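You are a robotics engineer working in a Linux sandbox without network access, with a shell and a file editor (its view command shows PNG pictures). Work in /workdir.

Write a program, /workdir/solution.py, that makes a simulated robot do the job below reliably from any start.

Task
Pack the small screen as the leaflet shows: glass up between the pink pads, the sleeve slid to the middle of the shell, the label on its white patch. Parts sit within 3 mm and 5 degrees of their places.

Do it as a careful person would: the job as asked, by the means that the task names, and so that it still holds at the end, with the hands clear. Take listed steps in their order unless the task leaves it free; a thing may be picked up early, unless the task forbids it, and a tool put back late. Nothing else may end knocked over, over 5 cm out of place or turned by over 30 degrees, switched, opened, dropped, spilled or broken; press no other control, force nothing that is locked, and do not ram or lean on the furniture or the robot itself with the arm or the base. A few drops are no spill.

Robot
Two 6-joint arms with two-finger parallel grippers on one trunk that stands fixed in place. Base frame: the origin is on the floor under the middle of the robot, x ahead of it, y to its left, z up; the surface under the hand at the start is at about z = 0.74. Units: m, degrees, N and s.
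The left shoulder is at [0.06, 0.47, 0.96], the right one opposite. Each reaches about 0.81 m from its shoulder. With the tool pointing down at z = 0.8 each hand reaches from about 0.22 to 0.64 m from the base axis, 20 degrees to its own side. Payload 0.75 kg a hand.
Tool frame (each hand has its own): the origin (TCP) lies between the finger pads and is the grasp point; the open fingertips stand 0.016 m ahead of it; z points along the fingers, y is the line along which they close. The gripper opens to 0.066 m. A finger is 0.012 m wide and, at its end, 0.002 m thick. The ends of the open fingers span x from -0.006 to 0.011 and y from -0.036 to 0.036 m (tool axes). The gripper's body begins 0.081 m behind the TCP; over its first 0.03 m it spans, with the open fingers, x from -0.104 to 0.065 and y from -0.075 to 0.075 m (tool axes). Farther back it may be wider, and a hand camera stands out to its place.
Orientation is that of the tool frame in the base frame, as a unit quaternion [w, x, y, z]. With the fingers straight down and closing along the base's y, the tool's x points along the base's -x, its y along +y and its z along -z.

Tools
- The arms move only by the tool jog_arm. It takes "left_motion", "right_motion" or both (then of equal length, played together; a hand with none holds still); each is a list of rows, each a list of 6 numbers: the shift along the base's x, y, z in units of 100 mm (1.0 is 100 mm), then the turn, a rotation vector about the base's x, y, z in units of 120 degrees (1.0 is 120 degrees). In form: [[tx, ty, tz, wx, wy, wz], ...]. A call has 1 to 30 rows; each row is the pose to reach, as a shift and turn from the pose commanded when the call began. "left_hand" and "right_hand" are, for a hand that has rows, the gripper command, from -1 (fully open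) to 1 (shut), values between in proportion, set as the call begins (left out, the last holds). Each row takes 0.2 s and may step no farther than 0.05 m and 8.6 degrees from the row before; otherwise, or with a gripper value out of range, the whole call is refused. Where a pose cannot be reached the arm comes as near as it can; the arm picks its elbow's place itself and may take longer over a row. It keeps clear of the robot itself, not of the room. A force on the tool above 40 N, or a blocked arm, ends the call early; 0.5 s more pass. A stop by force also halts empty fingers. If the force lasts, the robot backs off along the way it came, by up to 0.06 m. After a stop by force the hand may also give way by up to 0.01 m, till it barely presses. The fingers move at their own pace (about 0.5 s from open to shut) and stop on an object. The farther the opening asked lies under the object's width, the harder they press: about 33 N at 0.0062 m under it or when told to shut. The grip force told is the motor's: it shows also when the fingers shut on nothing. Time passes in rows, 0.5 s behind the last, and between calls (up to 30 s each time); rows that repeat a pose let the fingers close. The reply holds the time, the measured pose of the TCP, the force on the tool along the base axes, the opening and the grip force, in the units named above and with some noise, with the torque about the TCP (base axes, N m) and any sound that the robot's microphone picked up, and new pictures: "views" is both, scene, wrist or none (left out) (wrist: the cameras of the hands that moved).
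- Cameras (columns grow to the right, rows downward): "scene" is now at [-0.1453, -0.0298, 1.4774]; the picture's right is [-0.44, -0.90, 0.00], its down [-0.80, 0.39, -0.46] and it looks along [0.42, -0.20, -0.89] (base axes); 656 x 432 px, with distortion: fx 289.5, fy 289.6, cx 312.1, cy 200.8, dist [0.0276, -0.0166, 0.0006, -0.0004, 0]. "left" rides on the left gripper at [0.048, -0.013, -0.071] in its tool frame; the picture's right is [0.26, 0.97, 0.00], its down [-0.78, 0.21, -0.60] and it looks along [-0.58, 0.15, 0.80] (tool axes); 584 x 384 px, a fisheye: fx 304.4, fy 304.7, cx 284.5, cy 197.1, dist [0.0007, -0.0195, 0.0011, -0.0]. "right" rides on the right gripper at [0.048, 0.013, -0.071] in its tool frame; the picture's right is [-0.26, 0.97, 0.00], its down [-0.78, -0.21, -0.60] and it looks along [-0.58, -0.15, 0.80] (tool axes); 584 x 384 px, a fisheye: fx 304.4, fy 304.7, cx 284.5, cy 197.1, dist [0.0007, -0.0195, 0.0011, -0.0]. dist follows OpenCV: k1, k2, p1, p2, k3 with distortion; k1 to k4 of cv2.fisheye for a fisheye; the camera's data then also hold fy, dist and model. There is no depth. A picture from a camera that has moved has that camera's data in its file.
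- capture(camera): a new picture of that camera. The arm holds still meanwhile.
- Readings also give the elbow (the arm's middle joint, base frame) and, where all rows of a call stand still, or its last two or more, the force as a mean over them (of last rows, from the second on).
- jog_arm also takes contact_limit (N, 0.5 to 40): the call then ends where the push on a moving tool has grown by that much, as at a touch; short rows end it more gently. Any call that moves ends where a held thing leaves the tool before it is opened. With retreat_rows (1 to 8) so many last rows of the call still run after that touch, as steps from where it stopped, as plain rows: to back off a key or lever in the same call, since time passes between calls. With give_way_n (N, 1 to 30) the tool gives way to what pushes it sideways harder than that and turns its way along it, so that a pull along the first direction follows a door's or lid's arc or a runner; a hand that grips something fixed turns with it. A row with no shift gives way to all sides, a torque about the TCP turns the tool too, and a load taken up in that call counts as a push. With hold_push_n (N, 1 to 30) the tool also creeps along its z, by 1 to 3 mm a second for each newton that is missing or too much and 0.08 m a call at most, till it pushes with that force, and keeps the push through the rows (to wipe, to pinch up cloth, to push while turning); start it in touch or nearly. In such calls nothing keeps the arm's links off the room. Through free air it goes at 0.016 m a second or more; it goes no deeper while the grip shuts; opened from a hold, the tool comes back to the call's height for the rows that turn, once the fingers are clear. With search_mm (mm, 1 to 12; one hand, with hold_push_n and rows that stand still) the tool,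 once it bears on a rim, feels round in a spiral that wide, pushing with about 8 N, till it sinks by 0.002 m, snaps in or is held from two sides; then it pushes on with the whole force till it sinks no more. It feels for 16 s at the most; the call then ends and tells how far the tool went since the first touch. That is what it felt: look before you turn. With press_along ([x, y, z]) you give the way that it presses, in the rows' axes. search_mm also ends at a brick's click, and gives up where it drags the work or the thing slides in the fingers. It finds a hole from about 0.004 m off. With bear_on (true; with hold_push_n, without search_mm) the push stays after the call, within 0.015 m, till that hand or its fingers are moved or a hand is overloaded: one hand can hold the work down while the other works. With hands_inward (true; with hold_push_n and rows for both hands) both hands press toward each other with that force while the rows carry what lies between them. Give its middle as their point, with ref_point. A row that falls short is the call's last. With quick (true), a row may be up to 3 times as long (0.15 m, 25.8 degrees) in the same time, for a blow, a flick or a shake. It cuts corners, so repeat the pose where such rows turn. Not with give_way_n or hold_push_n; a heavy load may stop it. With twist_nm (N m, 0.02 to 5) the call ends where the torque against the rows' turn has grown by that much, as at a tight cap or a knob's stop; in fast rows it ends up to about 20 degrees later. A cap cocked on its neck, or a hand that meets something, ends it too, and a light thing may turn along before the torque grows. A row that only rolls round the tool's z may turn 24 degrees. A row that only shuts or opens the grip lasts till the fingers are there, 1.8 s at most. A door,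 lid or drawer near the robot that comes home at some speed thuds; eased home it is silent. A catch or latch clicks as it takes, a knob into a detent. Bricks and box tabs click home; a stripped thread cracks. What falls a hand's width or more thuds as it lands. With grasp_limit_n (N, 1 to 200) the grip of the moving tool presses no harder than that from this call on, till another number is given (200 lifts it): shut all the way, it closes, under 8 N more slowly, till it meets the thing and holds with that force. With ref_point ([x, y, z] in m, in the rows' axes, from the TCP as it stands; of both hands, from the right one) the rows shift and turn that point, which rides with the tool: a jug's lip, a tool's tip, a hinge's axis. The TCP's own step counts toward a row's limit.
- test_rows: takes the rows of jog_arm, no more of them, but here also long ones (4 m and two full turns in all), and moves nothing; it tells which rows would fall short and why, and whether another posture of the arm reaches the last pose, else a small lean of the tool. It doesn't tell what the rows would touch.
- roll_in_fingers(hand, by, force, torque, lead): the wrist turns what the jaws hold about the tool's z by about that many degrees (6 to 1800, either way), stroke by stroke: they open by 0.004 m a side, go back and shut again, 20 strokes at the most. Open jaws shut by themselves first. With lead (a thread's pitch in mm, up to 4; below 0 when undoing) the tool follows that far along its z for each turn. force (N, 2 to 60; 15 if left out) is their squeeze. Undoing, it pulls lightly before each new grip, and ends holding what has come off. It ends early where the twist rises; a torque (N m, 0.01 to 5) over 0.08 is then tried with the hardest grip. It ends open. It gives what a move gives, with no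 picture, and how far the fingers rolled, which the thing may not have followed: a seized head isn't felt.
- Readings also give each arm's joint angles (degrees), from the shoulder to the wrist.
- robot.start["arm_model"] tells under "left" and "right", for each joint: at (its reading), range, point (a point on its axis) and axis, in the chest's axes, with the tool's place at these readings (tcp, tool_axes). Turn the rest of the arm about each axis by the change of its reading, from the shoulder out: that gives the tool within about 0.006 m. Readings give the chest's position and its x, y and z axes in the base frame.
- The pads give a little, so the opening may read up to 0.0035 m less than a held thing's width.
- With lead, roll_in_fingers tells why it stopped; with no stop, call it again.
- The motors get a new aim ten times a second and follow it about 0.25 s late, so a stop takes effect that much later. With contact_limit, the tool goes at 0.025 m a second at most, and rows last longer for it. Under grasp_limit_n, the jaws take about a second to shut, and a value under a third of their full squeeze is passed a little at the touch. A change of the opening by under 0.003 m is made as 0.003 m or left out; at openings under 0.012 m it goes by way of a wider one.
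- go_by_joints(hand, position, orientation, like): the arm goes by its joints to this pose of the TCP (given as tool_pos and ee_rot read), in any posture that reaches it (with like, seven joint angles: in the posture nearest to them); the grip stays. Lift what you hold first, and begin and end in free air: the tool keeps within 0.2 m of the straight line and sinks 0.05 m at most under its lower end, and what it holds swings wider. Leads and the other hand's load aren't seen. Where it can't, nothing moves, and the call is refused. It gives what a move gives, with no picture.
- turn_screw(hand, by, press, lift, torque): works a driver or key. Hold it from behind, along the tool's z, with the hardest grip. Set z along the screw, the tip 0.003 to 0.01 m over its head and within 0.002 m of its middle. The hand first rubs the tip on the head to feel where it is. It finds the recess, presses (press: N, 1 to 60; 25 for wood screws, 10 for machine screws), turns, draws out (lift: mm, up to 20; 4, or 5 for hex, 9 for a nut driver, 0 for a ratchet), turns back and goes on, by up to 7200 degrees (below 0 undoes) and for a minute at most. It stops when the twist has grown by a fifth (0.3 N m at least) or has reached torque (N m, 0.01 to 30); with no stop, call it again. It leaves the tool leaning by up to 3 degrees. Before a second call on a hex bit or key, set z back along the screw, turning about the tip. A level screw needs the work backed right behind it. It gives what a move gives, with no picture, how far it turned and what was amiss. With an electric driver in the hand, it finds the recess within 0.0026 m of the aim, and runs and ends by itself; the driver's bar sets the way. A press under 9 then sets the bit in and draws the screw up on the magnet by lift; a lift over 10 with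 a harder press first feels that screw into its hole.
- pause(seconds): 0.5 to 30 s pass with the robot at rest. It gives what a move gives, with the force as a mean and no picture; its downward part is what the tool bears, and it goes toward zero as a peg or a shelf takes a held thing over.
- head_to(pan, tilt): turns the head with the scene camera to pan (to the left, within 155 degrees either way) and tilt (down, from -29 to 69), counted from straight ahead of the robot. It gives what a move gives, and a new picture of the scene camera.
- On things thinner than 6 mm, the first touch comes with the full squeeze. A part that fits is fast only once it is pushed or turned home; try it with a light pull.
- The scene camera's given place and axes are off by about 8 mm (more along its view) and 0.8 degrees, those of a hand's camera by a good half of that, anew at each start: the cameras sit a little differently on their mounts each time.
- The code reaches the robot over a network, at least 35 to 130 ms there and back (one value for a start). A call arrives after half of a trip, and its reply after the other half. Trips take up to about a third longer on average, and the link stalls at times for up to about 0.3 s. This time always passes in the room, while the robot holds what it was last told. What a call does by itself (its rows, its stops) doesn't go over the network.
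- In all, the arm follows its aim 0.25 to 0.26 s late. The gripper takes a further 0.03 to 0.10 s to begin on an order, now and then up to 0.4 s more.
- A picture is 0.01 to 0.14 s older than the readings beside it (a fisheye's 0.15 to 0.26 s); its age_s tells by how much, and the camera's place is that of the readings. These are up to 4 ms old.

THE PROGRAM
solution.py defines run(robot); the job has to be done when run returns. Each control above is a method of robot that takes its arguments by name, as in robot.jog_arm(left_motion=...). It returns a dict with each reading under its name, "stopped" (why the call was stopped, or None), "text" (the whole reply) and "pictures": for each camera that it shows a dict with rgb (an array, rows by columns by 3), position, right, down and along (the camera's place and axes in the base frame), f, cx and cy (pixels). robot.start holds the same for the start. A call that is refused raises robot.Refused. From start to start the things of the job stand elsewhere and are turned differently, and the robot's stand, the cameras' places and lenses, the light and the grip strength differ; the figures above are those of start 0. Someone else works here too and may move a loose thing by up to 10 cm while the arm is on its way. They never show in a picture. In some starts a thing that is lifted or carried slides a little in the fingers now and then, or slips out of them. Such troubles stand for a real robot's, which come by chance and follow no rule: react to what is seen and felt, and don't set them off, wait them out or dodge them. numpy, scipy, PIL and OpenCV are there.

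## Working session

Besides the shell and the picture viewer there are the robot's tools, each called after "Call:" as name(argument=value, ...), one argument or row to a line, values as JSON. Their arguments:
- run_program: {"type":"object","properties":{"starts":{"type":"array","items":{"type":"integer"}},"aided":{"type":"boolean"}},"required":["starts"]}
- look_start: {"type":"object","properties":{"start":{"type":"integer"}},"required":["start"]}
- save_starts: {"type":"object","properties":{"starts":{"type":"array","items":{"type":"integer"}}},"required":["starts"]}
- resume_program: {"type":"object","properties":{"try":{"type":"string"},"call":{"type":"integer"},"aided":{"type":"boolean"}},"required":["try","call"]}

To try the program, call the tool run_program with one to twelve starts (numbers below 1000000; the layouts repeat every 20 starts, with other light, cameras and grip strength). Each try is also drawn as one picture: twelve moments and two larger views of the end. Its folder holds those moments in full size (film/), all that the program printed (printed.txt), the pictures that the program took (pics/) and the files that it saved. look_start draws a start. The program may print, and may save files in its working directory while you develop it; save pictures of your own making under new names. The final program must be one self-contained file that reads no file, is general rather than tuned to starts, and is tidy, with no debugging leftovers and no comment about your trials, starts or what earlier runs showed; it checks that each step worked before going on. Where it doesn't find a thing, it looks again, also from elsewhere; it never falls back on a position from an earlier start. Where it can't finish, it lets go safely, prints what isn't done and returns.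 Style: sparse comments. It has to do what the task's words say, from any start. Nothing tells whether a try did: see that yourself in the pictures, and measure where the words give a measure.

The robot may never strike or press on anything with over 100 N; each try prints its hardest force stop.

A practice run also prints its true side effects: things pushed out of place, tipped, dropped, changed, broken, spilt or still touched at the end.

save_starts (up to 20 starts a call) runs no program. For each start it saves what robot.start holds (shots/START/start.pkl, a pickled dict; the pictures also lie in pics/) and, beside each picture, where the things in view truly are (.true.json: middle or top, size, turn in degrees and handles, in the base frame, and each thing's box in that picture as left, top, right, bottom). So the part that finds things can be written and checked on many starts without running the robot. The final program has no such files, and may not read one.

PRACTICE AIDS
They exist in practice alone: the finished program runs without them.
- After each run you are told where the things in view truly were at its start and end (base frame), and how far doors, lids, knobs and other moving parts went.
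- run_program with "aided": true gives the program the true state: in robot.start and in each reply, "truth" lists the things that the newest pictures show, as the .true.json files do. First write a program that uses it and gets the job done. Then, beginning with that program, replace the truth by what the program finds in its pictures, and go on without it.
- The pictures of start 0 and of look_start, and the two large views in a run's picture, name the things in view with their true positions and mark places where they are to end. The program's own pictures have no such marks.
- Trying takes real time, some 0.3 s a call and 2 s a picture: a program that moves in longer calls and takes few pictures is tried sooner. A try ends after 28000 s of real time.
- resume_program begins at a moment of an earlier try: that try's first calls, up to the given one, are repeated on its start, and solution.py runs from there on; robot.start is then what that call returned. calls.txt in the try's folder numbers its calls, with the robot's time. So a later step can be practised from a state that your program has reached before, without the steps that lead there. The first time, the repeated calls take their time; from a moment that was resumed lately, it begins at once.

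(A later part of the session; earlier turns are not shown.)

```bash
cd /workdir; sed -n 1,310p src/p6_job.py
```

```text
# ---------------------------------------------------------------- the job

POCKET_HALF, DIP = 49.8 * MM, 5
LANE = SHELL_HALF + SLEEVE_HALF + 0.012
PUSH_WIDTH, PINCH_WIDTH, DAB_WIDTH = 0.026, 0.044, 0.013
LEANS = ((20, 0), (20, 180), (30, 180), (10, 0), (30, 0), (10, 180), (0, 0), (40, 0), (40, 180))
TAB, PEELED = shift(-38 * MM, 0, BLOCK_H + 0.6 * MM), shift(0.025, 0, 0.05)
# Pressing the label down so many mm from the patch's middle draws its free end back a little.
CLAMP_AT, DRAWN_BACK = 15, 3.3 * MM
RIM = ([np.linspace((x, -20, 14), (x, 20, 14), 12) * MM for x in (-51, 51)]
       + [np.linspace((20 * end, y, 14), (48 * end, y, 14), 12) * MM for end in (-1, 1) for y in (-26.2, 26.2)])


def leaning_back(behind, height, lean, flip):
    """The fingertips so many mm behind a thing's middle, the hand leaning away from it."""
    return side_grasp(-behind, height, -lean, 180) if flip else side_grasp(behind, height, lean)


def pinch(swing, flip):
    """The fingertips on the label's tab. They come at it from aside by swing."""
    aside = np.sin(swing * DEG)
    return shift(-5.5 * MM * abs(aside), -4 * MM * aside) @ turn("y", 90) @ turn("x", swing) @ turn("z", flip)


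def scoop(slope, bend, width=PINCH_WIDTH, below=0.0):
    """The open fingers at the block, the lower one under the end of the tab, which is bent up so many degrees."""
    depth = min(13 * MM, (PINCH_WIDTH * np.cos(slope * DEG) - 2.5 * MM) / np.sin(slope * DEG))
    end = TAB @ shift(2 * MM) @ turn("y", bend) @ shift(-16 * MM)
    return end @ turn("y", slope - bend) @ shift(depth, 0, width / 2 - below)


def laying(slope, rise):
    """The label's pinched end over the patch, when the free end is in place and the label rises from there."""
    chord = LABEL_FREE * (1 - ((slope - rise) * DEG) ** 2 / 8)
    return shift(LABEL_HALF + DRAWN_BACK) @ turn("y", rise) @ shift(-chord) @ turn("y", slope - rise)


def steep(slope):
    """A rise at which the label's free end touches without sticking."""
    return slope / 3 + 17


def dab(along, lean, flip):
    """The fingertips' lower corners on the patch, so many mm toward the label's free end."""
    return HALF_TURN @ leaning_back(along - 5 * (lean > 0), 0, lean, flip)


class Job(Handler):
    def __init__(self, robot):
        super().__init__(robot)
        self.rest, self.block, first, second, screen, self.shell, self.sleeve, self.label = self.things.values()
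        self.parts, self.level = [first, screen, second], FLOOR
        self.spot = self.lettering = self.bed = None

    def get_ready(self):
        for arm in self.arms:
            self.calibrate(arm)
        self.survey(self.rest, self.block, *self.parts, self.shell, self.sleeve)
        for arm in self.arms:
            self.find(self.shell, arm)
        for thing in (self.sleeve, self.block, self.rest):
            self.find(thing)
        first, _, second = self.parts
        if first.pose is not None and second.pose is not None and first.pose[1, 3] > second.pose[1, 3]:
            first.name, second.name = second.name, first.name
            self.parts.reverse()

    # ------------------------------------------------------------ where to work

    def is_free(self, T, half, *but):
        """Whether a strip of table as wide as the open fingers is free."""
        points = carry(T, np.mgrid[-half:half:9j, -0.04:0.04:5j, 0.003:0.003:1j].reshape(3, -1).T)
        return points[:, 0].min() > TABLE_AREA[0] and all(body.distance(there, points).min() > 0.012
                                                          for body, there in self.scenery(*but))

    @staticmethod
    def facing(T, way=(0.3, -1, 0)):
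        """The pose, or its half turn, that points that way: from the left arm toward the right, unless told."""
        return T if T[:3, 0] @ way > 0 else T @ HALF_TURN

    def bearing(self, x, y):
        return np.arctan2(y - self.left.base[1, 3], x - self.left.base[0, 3]) / DEG

    def can_load_at(self, spot, lean):
        return (abs(yaw_of(spot) - self.bearing(*spot[:2, 3])) < 25
                and self.suits(self.left, spot @ side_grasp(3, FLOOR + 2 * MM, lean), OPEN, (self.shell,), 5))

    def can_finish_at(self, spot, pinches, margin=5, side=1):
        """Whether the sleeve can be slid on and labelled. It lies to the shell's right for side 1, to its left for -1."""
        pusher, lane = (self.left, spot @ shift(LANE)) if side > 0 else (self.right, spot @ HALF_TURN @ shift(LANE))
        return (self.is_free(lane, SHELL_HALF, self.shell, self.sleeve) and self.plan_slide(lane, pusher, LANE, margin)
                and self.plan_move(self.sleeve, lane, (self.shell,), margin=margin - 2)
                and self.plan_peeling(self.patch(lane), pinches, margin))

    def bring_shell(self, suitable):
        """Leaves the shell where it is or moves it to the handiest suitable spot. Tells whether there is one."""
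        shell, here = self.shell, self.facing(self.shell.pose)
        if self.is_free(here, SHELL_HALF + 0.01, shell) and suitable(here):
            self.spot = here
            return True
        spots = itertools.product(np.arange(0.24, 0.47, 0.02), np.arange(-0.27, 0.16, 0.02), range(-30, 41, 10))
        for x, y, swing in sorted(spots, key=lambda s: np.hypot(s[0] - 0.28, s[1] - 0.01) + 0.004 * abs(s[2])):
            spot = flat(x, y, self.bearing(x, y) + swing)
            if self.is_free(spot, SHELL_HALF + 0.01, shell) and suitable(spot) and self.plan_move(shell, spot):
                self.spot = spot
                self.move(shell, spot)
                return True
        return False

    def arrange_for_loading(self):
        """The shell has to be in line with the left arm, at best where the rest of the job can be done, too."""
        if self.spot is not None and is_near(self.spot, self.facing(self.shell.pose), 0.012, 6):
            return
        pinches = self.pinches(4)
        for finish, lean in itertools.product((True, False), (DIP, DIP + 10, DIP + 20)):
            if self.bring_shell(lambda T: self.can_load_at(T, lean) and (not finish or self.can_finish_at(T, pinches))):
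                return
        raise Trouble("there is no room to load the shell")

    def arrange_for_finishing(self):
        """Tells on which side of the shell the sleeve is to lie."""
        pinches = self.pinches(3) or self.pinches(0)
        for side in (1, -1):
            if self.can_finish_at(self.facing(self.shell.pose), pinches, 2, side):
                return side
        for margin, side in itertools.product((5, 2), (1, -1)):
            if self.bring_shell(lambda T: self.can_finish_at(T, pinches, margin, side)):
                return side
        raise Trouble("there is no room to slide the sleeve and label it")

    # ------------------------------------------------------------ pads and screen

    def is_seated(self, arm, part):
        """Whether the pocket shows the part's colour, and the whole rim lies bare around it."""
        shell, unseen = self.shell, list(RIM)
        for height, swing in ((0.05, 0), (0.07, 60), (0.07, -60), (0.1, 0)):
            yaw = yaw_of(arm.pose @ DOWN)
            if not self.view_from(arm, shell.pose[:3, 3], height, yaw + swing, shell):
                continue
            view, T = self.last_view, self.expect(arm, shell)[0]
            self.aim(view, arm, shell, part)
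            inside = carry(T, np.mgrid[-44:45:4, -20:21:4, 4:5].reshape(3, -1).T * MM + [0, 0, self.level])
            share = sum(view.share(colour, inside)[0] for colour in (("pink",) if part.kind is PAD else ("dark",)))
            rims = [view.share("grey", carry(T, strip)) for strip in unseen]
            note('seat', part.name, 'share %.2f' % share, ' '.join('%.2f/%d' % r for r in rims))
            if share < 0.5 or any(count > 5 and bare < 0.3 for bare, count in rims):
                return False
            unseen = [strip for strip, (bare, count) in zip(unseen, rims) if count <= 5 or bare < 0.75]
            if not unseen:
                return True
        return False

    def dipped(self, arm):
        """The pocket's frame, tilted to bring down the end that is nearer to an arm."""
        return self.facing(self.shell.pose, (self.shell.pose - arm.base)[:3, 3]) @ shift(z=self.level) @ turn("y", -DIP)

    def insert(self, arm, part, there):
        """The end that leads on the shoulder's arc goes in first and draws the shell into line."""
        shell, outward = self.shell, self.dipped(arm)[:3, 0]
        facing = inv(shell.pose) @ self.facing(shell.pose, outward)
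        end = inv(there) @ self.facing(there, outward) @ shift(-49 * MM)

        def over(height, inside):
            low_end = shell.pose @ facing @ shift(inside - POCKET_HALF, 0, SHELL_H + height)
            return low_end @ turn("y", -DIP) @ inv(end) @ inv(arm.grip)

        self.travel(arm, over(0.01, 0) @ shift(y=0.032 * np.sign(arm.mount[1, 3])), 0.025)
        self.confirm(arm, shell, part)
        arm.go(over(0.007, 0), 0.008)
        for attempt in range(3):
            self.refine(arm, shell)
            point = (arm.grip @ end)[:3, 3]
            way = arm.levers(point)[:, 1]
            gate = shift(*way * 2 * MM / way[2]) @ over(0, 1.8 * MM)
            if attempt == 0:
                arm.go(gate, 0.005)
            note('gate', sv(inv(shell.pose @ facing) @ arm.pose @ arm.grip @ end))
            arm.settle(gate, (0.8, 0.25, 1) if attempt else (2, 1, 1.5), point, np.c_[shell.pose[:3, :2], unit(way)])
        note('gate', sv(inv(shell.pose @ facing) @ arm.pose @ arm.grip @ end))
        arm.sink_to(TABLE_Z + self.level + max(MM, arm.pose[2, 3] - carry(arm.pose, point)[2] - 0.5 * MM))
        note('down', sv(inv(shell.pose @ facing) @ arm.pose @ arm.grip))
        self.loosen(shell, 3)
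        shell.look = "loaded"
        self.release(arm, 0.06)
        arm.open_to(OPEN)

    def drag_clear(self, part):
        """Draws a part that cannot be gripped to the nearest free place, under the fingertips."""
        here = flat(*part.pose[:2, 3], yaw_of(part.pose))
        top = part.pose[2, 3] - TABLE_Z + PAD_H + 8 * MM * np.sin(tilt_of(part.pose) * DEG)
        for distance, bearing in itertools.product(np.arange(0.02, 0.13, 0.01), np.arange(0, 360, 15) * DEG):
            there = shift(distance * np.cos(bearing), distance * np.sin(bearing)) @ here
            if not self.is_free(there, 0.05, part):
                continue
            for arm, yaw, lean in itertools.product(self.arms, (90, -90, 0, 180), (0, 20, -20)):
                start, end = (T @ side_grasp(0, height, lean, yaw) for T, height in ((here, top), (there, PAD_H)))
                if all(self.suits(arm, T, DAB_WIDTH, (part,), 2) for T in (start, end)):
                    self.park(self.other(arm))
                    self.travel(arm, shift(z=0.05) @ start)
                    self.confirm(arm, part)
                    arm.open_to(DAB_WIDTH)
                    self.poise(arm, start, 3, 8 * MM)
                    arm.press(start[2, 3], 2 * MM)
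                    note('drag', distance, bearing / DEG, sv(inv(start) @ arm.pose), arm.reply[arm.side + '_ft_force'])
                    arm.go(shift(z=-4 * MM) @ end, 0.004)
                    note('dragged', sv(inv(end) @ arm.pose), arm.reply[arm.side + '_ft_force'])
                    self.put(part, there, part.spread(20, 15))
                    self.loosen(self.shell, 4)
                    return

    def load(self, part):
        """Lays a pad or the screen into the shell. After a mishap, it may lie on the shell or lean on it."""
        shell = self.shell
        near = part.pose is not None and shell.pose is not None and norm((part.pose - shell.pose)[:2, 3]) < 0.12
        if near:
            self.view_from(self.left, part.pose[:3, 3], 0.11, 0, part)
        self.find(shell, self.left if self.spot is not None else None)
        if not (near and self.is_seated(self.left, part)):
            if not near:
                self.arrange_for_loading()
            self.find(part)
            plans = (self.plan_move(part, self.dipped(arm), (shell,), [arm]) for arm in self.arms)
            plan = next(filter(None, plans), None)
            if plan is None:
                self.drag_clear(part)
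                raise Trouble(f"no hand can bring the {part.name} to the shell")
            arm, grasp, there = plan
            self.take(arm, part, grasp)
            self.insert(arm, part, there)
            if not self.is_seated(arm, part):
                raise Trouble(f"the {part.name} does not lie in the shell")
        self.level += SCREEN_H if part.kind is SCREEN else PAD_H
        part.pose, shell.body = None, shell_body(self.level)

    # ------------------------------------------------------------ sleeve

    def plan_slide(self, lane, pusher, distance, margin=0):
        """How one hand holds the sleeve down while the other pushes the shell along the lane's x into it."""
        holder, both = self.other(pusher), (self.shell, self.sleeve)
        holds = [HALF_TURN @ leaning_back(34, SLEEVE_H, *lean) for lean in LEANS]
        holds = [hold for hold in holds if self.suits(holder, lane @ hold, PUSH_WIDTH, both, margin)]
        for push in (leaning_back(SHELL_HALF / MM + 7.6 - lean / 10, 3.5 * MM, lean, flip) for lean, flip in LEANS):
            if all(self.suits(pusher, lane @ shift(-d) @ push, PUSH_WIDTH, both, margin) for d in (0, distance + 0.01)):
                for hold in holds:
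                    if self.room(pusher, lane @ push, PUSH_WIDTH, bodies=[(hand_body(26), lane @ hold)]) > 2 * MM:
                        return hold, push
        return None

    def hover(self, arm, thing, way, pose, width=PUSH_WIDTH):
        """Measures a thing that points a given way from above a pose on it; then the fingers close in."""
        arm.open_to(OPEN)
        self.travel(arm, shift(z=0.05) @ self.facing(thing.pose, way) @ pose)
        self.confirm(arm, thing)
        arm.open_to(width)
        return self.facing(thing.pose, way) @ pose

    def push_home(self, pusher, way, hold, push, lead):
        shell, sleeve, holder = self.shell, self.sleeve, self.other(pusher)
        lane = self.facing(sleeve.pose, way)
        note('lane', sv(inv(lane) @ self.facing(shell.pose, way)), sv(hold), sv(push))
        self.park(pusher)
        goal = self.hover(holder, sleeve, way, hold)
        self.poise(holder, goal, 3, 8 * MM)
        holder.press(goal[2, 3], 3 * MM)
        note('press', sv(inv(goal) @ holder.pose), holder.reply[holder.side + '_ft_force'])
        self.loosen(sleeve, 1.5)
        T, entered = self.overlap()
        if entered:
            start = self.hover(pusher, sleeve, way, shift(-abs(T[0, 3]) - 0.006) @ push)
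        else:
            start = self.hover(pusher, shell, way, shift(-0.006) @ push)
        self.descend(pusher, start, 1.5)
        holder.read(pusher.reply)
        lane, held_at = self.facing(sleeve.pose, way), holder.pose
        note('lane', sv(inv(lane) @ self.facing(shell.pose, way)))

        def home():
            holder.read(pusher.reply)
            return lane @ shift((holder.pose - held_at)[:3, 3] @ lane[:3, 0])

        def to_go():
            return -(inv(home()) @ pusher.pose @ inv(push))[0, 3]

        for d in (100, 85, 65, 45, 25, 12, 5):
            if to_go() > (d + 3) * MM:
                pusher.go(home() @ shift(-d * MM) @ push, 0.004)
                note('push', d, sv(inv(lane) @ pusher.pose @ inv(push)), 'holder', sv(inv(lane) @ home()), pusher.reply[pusher.side + '_ft_force'], pusher.reply[holder.side + '_ft_force'])
        # Near the end, the pushing hand's own camera tells how far its fingers are from the sleeve.
        sleeve.pose, shell.pose = home() @ inv(lane) @ sleeve.pose, home() @ shift(-min(to_go(), abs(T[0, 3])), 0, 0.6 * MM)
        self.loosen(sleeve, 2)
        self.look(pusher, sleeve)
        lane, held_at = self.facing(sleeve.pose, way) @ shift(lead), holder.pose
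        for _ in range(12):
            if to_go() > 0.5 * MM:
                pusher.shove(lane[:3, 0] * min(0.8 * to_go(), 3 * MM))
                note('shove', sv(inv(lane) @ pusher.pose @ inv(push)), 'holder', sv(inv(lane) @ home()))
        self.put(shell, self.facing(sleeve.pose) @ shift(z=0.6 * MM), shell.spread(2, 2))
        pusher.go(shift(*-0.012 * lane[:3, 0]) @ shift(z=0.002) @ pusher.pose, 0.005)
        self.loosen(sleeve, 2)
        for arm in (pusher, holder):
            arm.go(shift(z=0.03) @ arm.pose, 0.008)
            arm.open_to(OPEN)

    def overlap(self):
        """The shell's pose in the sleeve's frame, and whether it has entered."""
        lane = self.facing(self.sleeve.pose)
        T = inv(lane) @ self.facing(self.shell.pose, lane[:3, 0])
        return T, abs(T[0, 3]) < SHELL_HALF + SLEEVE_HALF - 3 * MM and abs(T[1, 3]) < 5 * MM
```

```bash
cd /workdir; sed -n 311,620p src/p6_job.py
```

```text
    def gauge(self):
        """Measures sleeve and shell anew."""
        shell, sleeve, (before, entered) = self.shell, self.sleeve, self.overlap()
        self.find(sleeve)
        if not entered:
            self.find(shell, self.left)
            return self.overlap()
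        self.put(shell, self.facing(sleeve.pose) @ shift(before[0, 3], 0, 0.6 * MM), spread_of(4, 1, 0.5, 0.1, 1))
        for yaw, arm in itertools.product((0, 60, -60), (self.right, self.left)):
            if self.view_from(arm, sleeve.pose[:3, 3], 0.09, yaw, sleeve, shell):
                return self.overlap()
        raise Trouble("the shell does not show in the sleeve")

    def line_up(self, side):
        """Sets the sleeve down with its mouth before the shell's end."""
        lead = 0
        for attempt in range(4):
            T = self.overlap()[0]
            gap, aside = carry(inv(T), [-side * SLEEVE_HALF, 0, 0])[:2] * (side, 1) - (SHELL_HALF, 0)
            note('line', sv(T), gap * 1000, aside * 1000)
            if abs(aside) < 1.8 * MM and abs(yaw_of(T)) < 3 and 0 < gap < 0.02:
                return
            lead -= np.clip(0.7 * aside, -2 * MM, 2 * MM) * (attempt > 0)
            self.move(self.sleeve, self.facing(self.shell.pose) @ shift(side * LANE, lead))
            self.find(self.shell, self.left)
        raise Trouble("the sleeve does not come into line")

    def slide(self, limits=(1.5, 1.5, 2, 2.4)):
        """Pushes the shell into the sleeve until both ends stand out alike."""
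        T, entered = self.gauge()
        if not entered:
            self.line_up(self.arrange_for_finishing())
        last, lead = None, 0
        for limit in limits:
            offset = self.overlap()[0][0, 3]
            note('offset', sv(self.overlap()[0]))
            pusher, way = self.left if offset < 0 else self.right, -np.sign(offset) * self.facing(self.sleeve.pose)[:3, 0]
            plan = self.plan_slide(self.facing(self.sleeve.pose, way), pusher, abs(offset))
            if abs(offset) < (limit if plan else 2.7) * MM:
                return
            if plan is None:
                raise Trouble("the hands have no room to slide the sleeve")
            last, lead = pusher, (lead + MM) * (pusher is last)
            self.push_home(pusher, way, *plan, lead)
            if not self.gauge()[1]:
                break
        raise Trouble("the sleeve is not at the shell's middle")

    # ------------------------------------------------------------ label

    def patch(self, sleeve=None):
        """The patch's frame. Its x points to the left hand, as the label's free end will."""
        return self.facing(self.sleeve.pose if sleeve is None else sleeve) @ HALF_TURN @ shift(z=SLEEVE_H)

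    def pinches(self, margin):
        """The slopes, swings and flips with which the right hand can peel the label, the gentlest first."""
        arm, block, others = self.right, self.block.pose, self.scenery(self.block, self.shell, self.sleeve)

        def works(slope, swing, flip):
            hold, under = pinch(swing, flip), block @ scoop(slope, 0, below=4 * MM)
            stages = [(under @ hold, PINCH_WIDTH), (under @ hold @ shift(z=-0.04), PINCH_WIDTH)]
            stages += [(block @ TAB @ T @ turn("y", slope) @ hold, DAB_WIDTH) for T in (np.eye(4), PEELED)]
            return all(arm.ease(T) > margin and self.room(arm, T, width, bodies=others) > 0 for T, width in stages)

        ways = itertools.product(range(30, 76, 5), (0, 20, -20, 35, -35, 50, -50), (90, -90))
        return sorted((way for way in ways if works(*way)), key=lambda way: abs(way[0] - 37) + 0.5 * abs(way[1]))

    def plan_peeling(self, patch, pinches, margin):
        """The first of the pinches with which the label can also be laid."""
        can_lay = functools.lru_cache(None)(lambda *hold: self.plan_laying(patch, pinch(*hold), margin))
        return next((way for way in pinches if can_lay(*way[1:])), None)

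    def plan_laying(self, patch, hold, margin=1):
        """The label's slope, and the lean of the left hand that holds it down."""
        but, pack = (self.shell, self.sleeve, self.label), [(SLEEVE, patch @ shift(z=-SLEEVE_H - 2 * MM))]
        for slope in range(40, 66, 5):
            touch, laid = (patch @ laying(slope, rise) @ hold for rise in (slope, steep(slope)))
            if self.room(self.right, laid, DAB_WIDTH, but, pack) > 0 and all(
                    self.suits(self.right, T, DAB_WIDTH, but, margin) for T in (touch, laid, shift(*-0.03 * patch[:3, 0]) @ laid)):
                for lean in itertools.product((35, 30, 40, 25, 20), (0, 180)):
                    T = patch @ dab(CLAMP_AT, *lean)
                    if (self.suits(self.left, T, DAB_WIDTH, but, margin)
                            and self.room(self.left, T, DAB_WIDTH, bodies=[(hand_body(13), laid)]) > (margin - 6) * MM / 2):
                        return slope, lean
        return None

    def peel(self):
        """The tab would jam on a steep closing finger, so the lower finger first lifts it."""
        arm, block = self.right, self.block
        self.find(block, arm)
        way = self.plan_peeling(self.patch(), self.pinches(3), 3) or self.plan_peeling(self.patch(), self.pinches(0), 0)
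        if way is None:
            raise Trouble("the label is out of reach")
        slope, hold = way[0], pinch(*way[1:])
        under, on_tab = scoop(slope, 0, below=4 * MM) @ hold, turn("y", slope) @ hold
        note('pinch', way)
        arm.open_to(PINCH_WIDTH)
        self.travel(arm, block.pose @ under @ shift(z=-0.04))
        for back in (0.015, 0):
            self.confirm(arm, block)
            arm.go(block.pose @ under @ shift(z=-back), 0.006)
        arm.settle(block.pose @ under, (1.2, 1.2, 1.2), angles=(2, 2, 2)); arm.picture()
        arm.trace([block.pose @ scoop(slope, bend) @ hold for bend in np.linspace(-5, slope - 30, 7)])
        for width, goal in ((0.028, scoop(slope, slope - 30, 0.028) @ hold), (0.014, TAB @ on_tab)):
            arm.open_to(width)
            arm.go(block.pose @ goal, 0.004)
        arm.settle(block.pose @ goal, (1.2, 1.2, 1.2), angles=(2, 2, 2)); arm.picture()
        arm.open_to(0, 20)
        arm.held, arm.grip = self.label, inv(hold)
        arm.go(block.pose @ TAB @ PEELED @ on_tab, 0.004); arm.picture()

    def see_label(self, slope):
        """Shows the label to the left camera, against the table, and measures how it stands in the fingers."""
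        left, right, patch = self.left, self.right, self.patch()
        for x, y in ((0, 0.065), (0, -0.065), (0.12, 0), (0.06, 0.08), (0.06, -0.08)):
            there = patch @ shift(x, y, 0.012) @ laying(slope, slope)
            if right.ease(there @ inv(right.grip)) < 0 or self.room(right, there @ inv(right.grip), bodies=self.scenery()) < 5 * MM:
                continue
            self.park(left)
            self.travel(right, there @ inv(right.grip), 0.025)
            T = self.viewpoint(left, carry(there, [LABEL_FREE / 2, 0, 0]), 0.06, yaw_of(patch) + 180)
            if T is None:
                continue
            self.travel(left, T)
            self.look(left)
            view = self.last_view
            self.aim(view, left, self.label)
            guess = slide_search(view, LABEL, inv(view.pose) @ right.pose @ right.grip, 8 * MM, 6)
            for loose in (1, 10):
                fit = Fit(view, LABEL, guess, spread_of(4, 4, 0.05 * loose, 0.3 * loose, 5), (9, 7, 5, 3, 2, 2))
                note('label q %.2f n %d' % (fit.quality, fit.count), sv(inv(right.grip) @ inv(right.pose) @ view.pose @ fit.T))
                if fit.good:
                    right.grip, self.lettering = inv(right.pose) @ view.pose @ fit.T, view.flatten(fit.T, (6, 35), (-12, 12))
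                    return True
        return False

    def tab_shows(self):
        self.find(self.block, self.right)
        tab = np.mgrid[-12:-2:6j, -10:10:9j, 0:0:1j].reshape(3, -1).T * MM
        return self.last_view.share("bright", carry(self.expect(self.right, self.block)[0] @ TAB, tab))[0] > 0.4

    def laying_plan(self):
        plan = self.plan_laying(self.patch(), inv(self.right.grip), -2)
        if plan is None:
            raise Trouble("the label cannot be brought to its patch")
        return plan

    def sight(self, arm):
        """The patch in a hand's frame, from the hand's last picture alone."""
        self.aim(self.last_view, arm, self.sleeve)
        guess = self.expect(arm, self.sleeve)[0]
        fit = Fit(self.last_view, self.sleeve.body, guess, spread_of(2, 2, 2, 0.3, 0.5))
        note('sight', arm.side, 'q %.2f n %d' % (fit.quality, fit.count), sv(inv(guess) @ fit.T))
        return inv(arm.pose) @ self.patch(arm.pose @ arm.camera @ (fit.T if fit.quality > 0.8 else guess))

    def read_label(self, arm, guess):
        """The label's pose in a hand's frame, by its lettering in the last picture and in the guess's plane."""
        if self.lettering is None:
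            return None
        tries = [guess @ shift(0.02) @ turn("z", yaw) for yaw in range(-12, 13)]
        scores = np.array([cv2.matchTemplate(self.last_view.flatten(inv(arm.camera) @ T, (-24, 25), (-22, 22)),
                                             self.lettering, cv2.TM_CCOEFF_NORMED) for T in tries])
        best, x, y = np.unravel_index(scores.argmax(), scores.shape)
        note('read %.2f' % scores.max(), sv(inv(guess) @ tries[best] @ shift((x / 2 - 30) * MM, (y / 2 - 10) * MM)))
        return tries[best] @ shift((x / 2 - 30) * MM, (y / 2 - 10) * MM) if scores.max() > 0.55 else None

    def bring_label(self):
        """Peels the label and measures it over its patch."""
        left, right, sleeve = self.left, self.right, self.sleeve
        self.find(sleeve, left)
        if not right.held:
            self.peel()
        slope, lean = self.laying_plan()
        note('lay', slope, lean)

        def over(patch, height):
            return shift(z=height * MM) @ patch @ laying(slope, slope) @ inv(right.grip)

        self.park(left)
        self.travel(right, over(self.patch(), 14), 0.025)
        self.look(right)
        if not self.see_label(slope) and self.tab_shows():
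            right.held = None
            raise Trouble("the label is still on its block")
        self.travel(left, shift(z=0.045) @ self.patch() @ dab(40, *lean))
        self.travel(right, over(self.patch(), 10), 0.025)
        # The right camera sees the label edge on and the left one face on, each together with the patch.
        self.look(right)
        from_right = self.sight(right)
        self.confirm(left, sleeve)
        across = self.sight(left) @ inv(from_right)
        seen = self.read_label(left, across @ right.grip)
        if seen is None:
            raise Trouble("the label does not show over its patch")
        right.grip, self.bed = inv(across) @ seen, right.pose @ from_right

    def lay_label(self):
        """The right hand sets the free end down steeply, so that it still slides, and lets go once the left holds it."""
        left, right, (slope, lean) = self.left, self.right, self.laying_plan()
        goal, clamp = self.bed @ laying(slope, steep(slope)) @ inv(right.grip), self.patch() @ dab(CLAMP_AT, *lean)
        left.open_to(DAB_WIDTH)
        if right.held:
            right.go(shift(z=0.001) @ goal, 0.005)
        self.poise(left, clamp, 1, 8 * MM)
        if right.held:
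            right.read(left.reply)
            right.settle(goal, (0.7, 0.7, 1.5), carry(right.grip, [0.02, 0, 0]), self.bed[:3, :3], (1, 1, 1))
            note('poised', sv(inv(self.bed @ laying(slope, steep(slope))) @ right.pose @ right.grip))
            left.press(clamp[2, 3], 4 * MM)
            note('dab', (inv(self.patch()) @ (left.pose - clamp))[:3, 3] * 1000, left.reply['left_ft_force'])
            right.read(left.reply); note('tacked', sv(inv(self.bed @ laying(slope, steep(slope))) @ right.pose @ right.grip))
            right.open_to(DAB_WIDTH)
            right.held = None
        left.press(clamp[2, 3], 3 * MM)
        note('dab', (inv(self.patch()) @ (left.pose - clamp))[:3, 3] * 1000, left.reply['left_ft_force'])
        right.go(shift(*carry(self.bed, [-0.035, 0, 0.008]) - self.bed[:3, 3]) @ right.pose, 0.003)
        left.go(shift(z=0.045) @ self.patch() @ dab(40, *lean), 0.01)
        left.open_to(OPEN)
        self.loosen(self.sleeve, 3)
        self.confirm(left, self.sleeve)
        if not self.label_shows(left, 8 * MM, 10):
            raise Trouble("the label has not stayed on its patch")

    def smooth(self):
        """Presses the label on, from its free end to its tab."""
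        self.find(self.sleeve, self.left)
        stations, both = (21, 11, 1, -10, -21), (self.shell, self.sleeve)
        for arm, lean in itertools.product(self.arms, ((0, 0), (0, 180), *LEANS)):
            if all(self.suits(arm, self.patch() @ dab(x, *lean), DAB_WIDTH, both, 1) for x in stations):
                break
        else:
            raise Trouble("no hand can press the label on")
        self.park(self.other(arm))
        self.hover(arm, self.sleeve, self.patch()[:3, 0], shift(z=SLEEVE_H) @ dab(stations[0], *lean), DAB_WIDTH)
        for along in stations:
            goal = self.patch() @ dab(along, *lean)
            self.poise(arm, goal, 3, 8 * MM)
            arm.press(goal[2, 3], 3 * MM)
            note('smooth', (inv(self.patch()) @ (arm.pose - goal))[:3, 3] * 1000, arm.reply[arm.side + '_ft_force'])
            arm.go(shift(z=0.006) @ arm.pose, 0.008)
        self.loosen(self.sleeve, 3)

    def label_shows(self, arm, distance, angle):
        """Whether the last picture shows the label so near to its place."""
        patch, middle = self.sight(arm), shift(LABEL_FREE - LABEL_HALF)
        seen = self.read_label(arm, patch @ inv(middle))
        if seen is not None: print('label', sv(inv(patch) @ seen @ middle))
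        return seen is not None and is_near(patch, seen @ middle, distance, angle)

    def inspect(self):
        for arm, yaw in ((self.left, 180), (self.right, 0)):
            if (self.view_from(arm, self.patch()[:3, 3], 0.04, yaw_of(self.patch()) + yaw, self.sleeve)
                    and self.label_shows(arm, 3 * MM, 5)):
                return
        raise Trouble("the label does not lie on the middle of its patch")

    # ------------------------------------------------------------ from beginning to end

    def attempt(self, step, tries=10):
        """Does a step, and begins it anew when it goes wrong."""
        for tries_left in reversed(range(tries)):
            try:
                self.clear_hands()
                return step()
            except (Trouble, self.robot.Refused) as trouble:
                note('TROUBLE', trouble); print('TROUBLE', trouble)
                if not tries_left:
                    raise

    def withdraw(self):
        """Lets go of everything and takes the hands out of the way."""
        with contextlib.suppress(Trouble, self.robot.Refused):
            self.clear_hands()
        for arm in self.arms:
            with contextlib.suppress(Trouble, self.robot.Refused):
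                arm.open_to(OPEN)
                arm.held = None
                arm.go(shift(z=0.02) @ arm.pose, 0.008)
                self.park(arm)


def run(robot):
    job = Job(robot)
    steps = {"finding the things": job.get_ready,
             "laying the first pad in": lambda: job.load(job.parts[0]),
             "laying the screen in": lambda: job.load(job.parts[1]),
             "laying the second pad in": lambda: job.load(job.parts[2]),
             "sliding the sleeve on": job.slide,
             "bringing the label to its patch": job.bring_label,
             "laying the label down": job.lay_label,
             "pressing the label on": job.smooth,
             "checking the sleeve": lambda: job.slide((2.2, 2.2, 2.5)),
             "checking the label": job.inspect}
    for name, step in list(steps.items()):
        try:
            job.attempt(step, 3 if step in (job.lay_label, job.inspect) else 10)
        except Exception as trouble:
            note(traceback.format_exc())
            print(f"Stopped: {trouble}. Not done: {', '.join(steps)}.")
            break
        del steps[name]
    job.withdraw()
```

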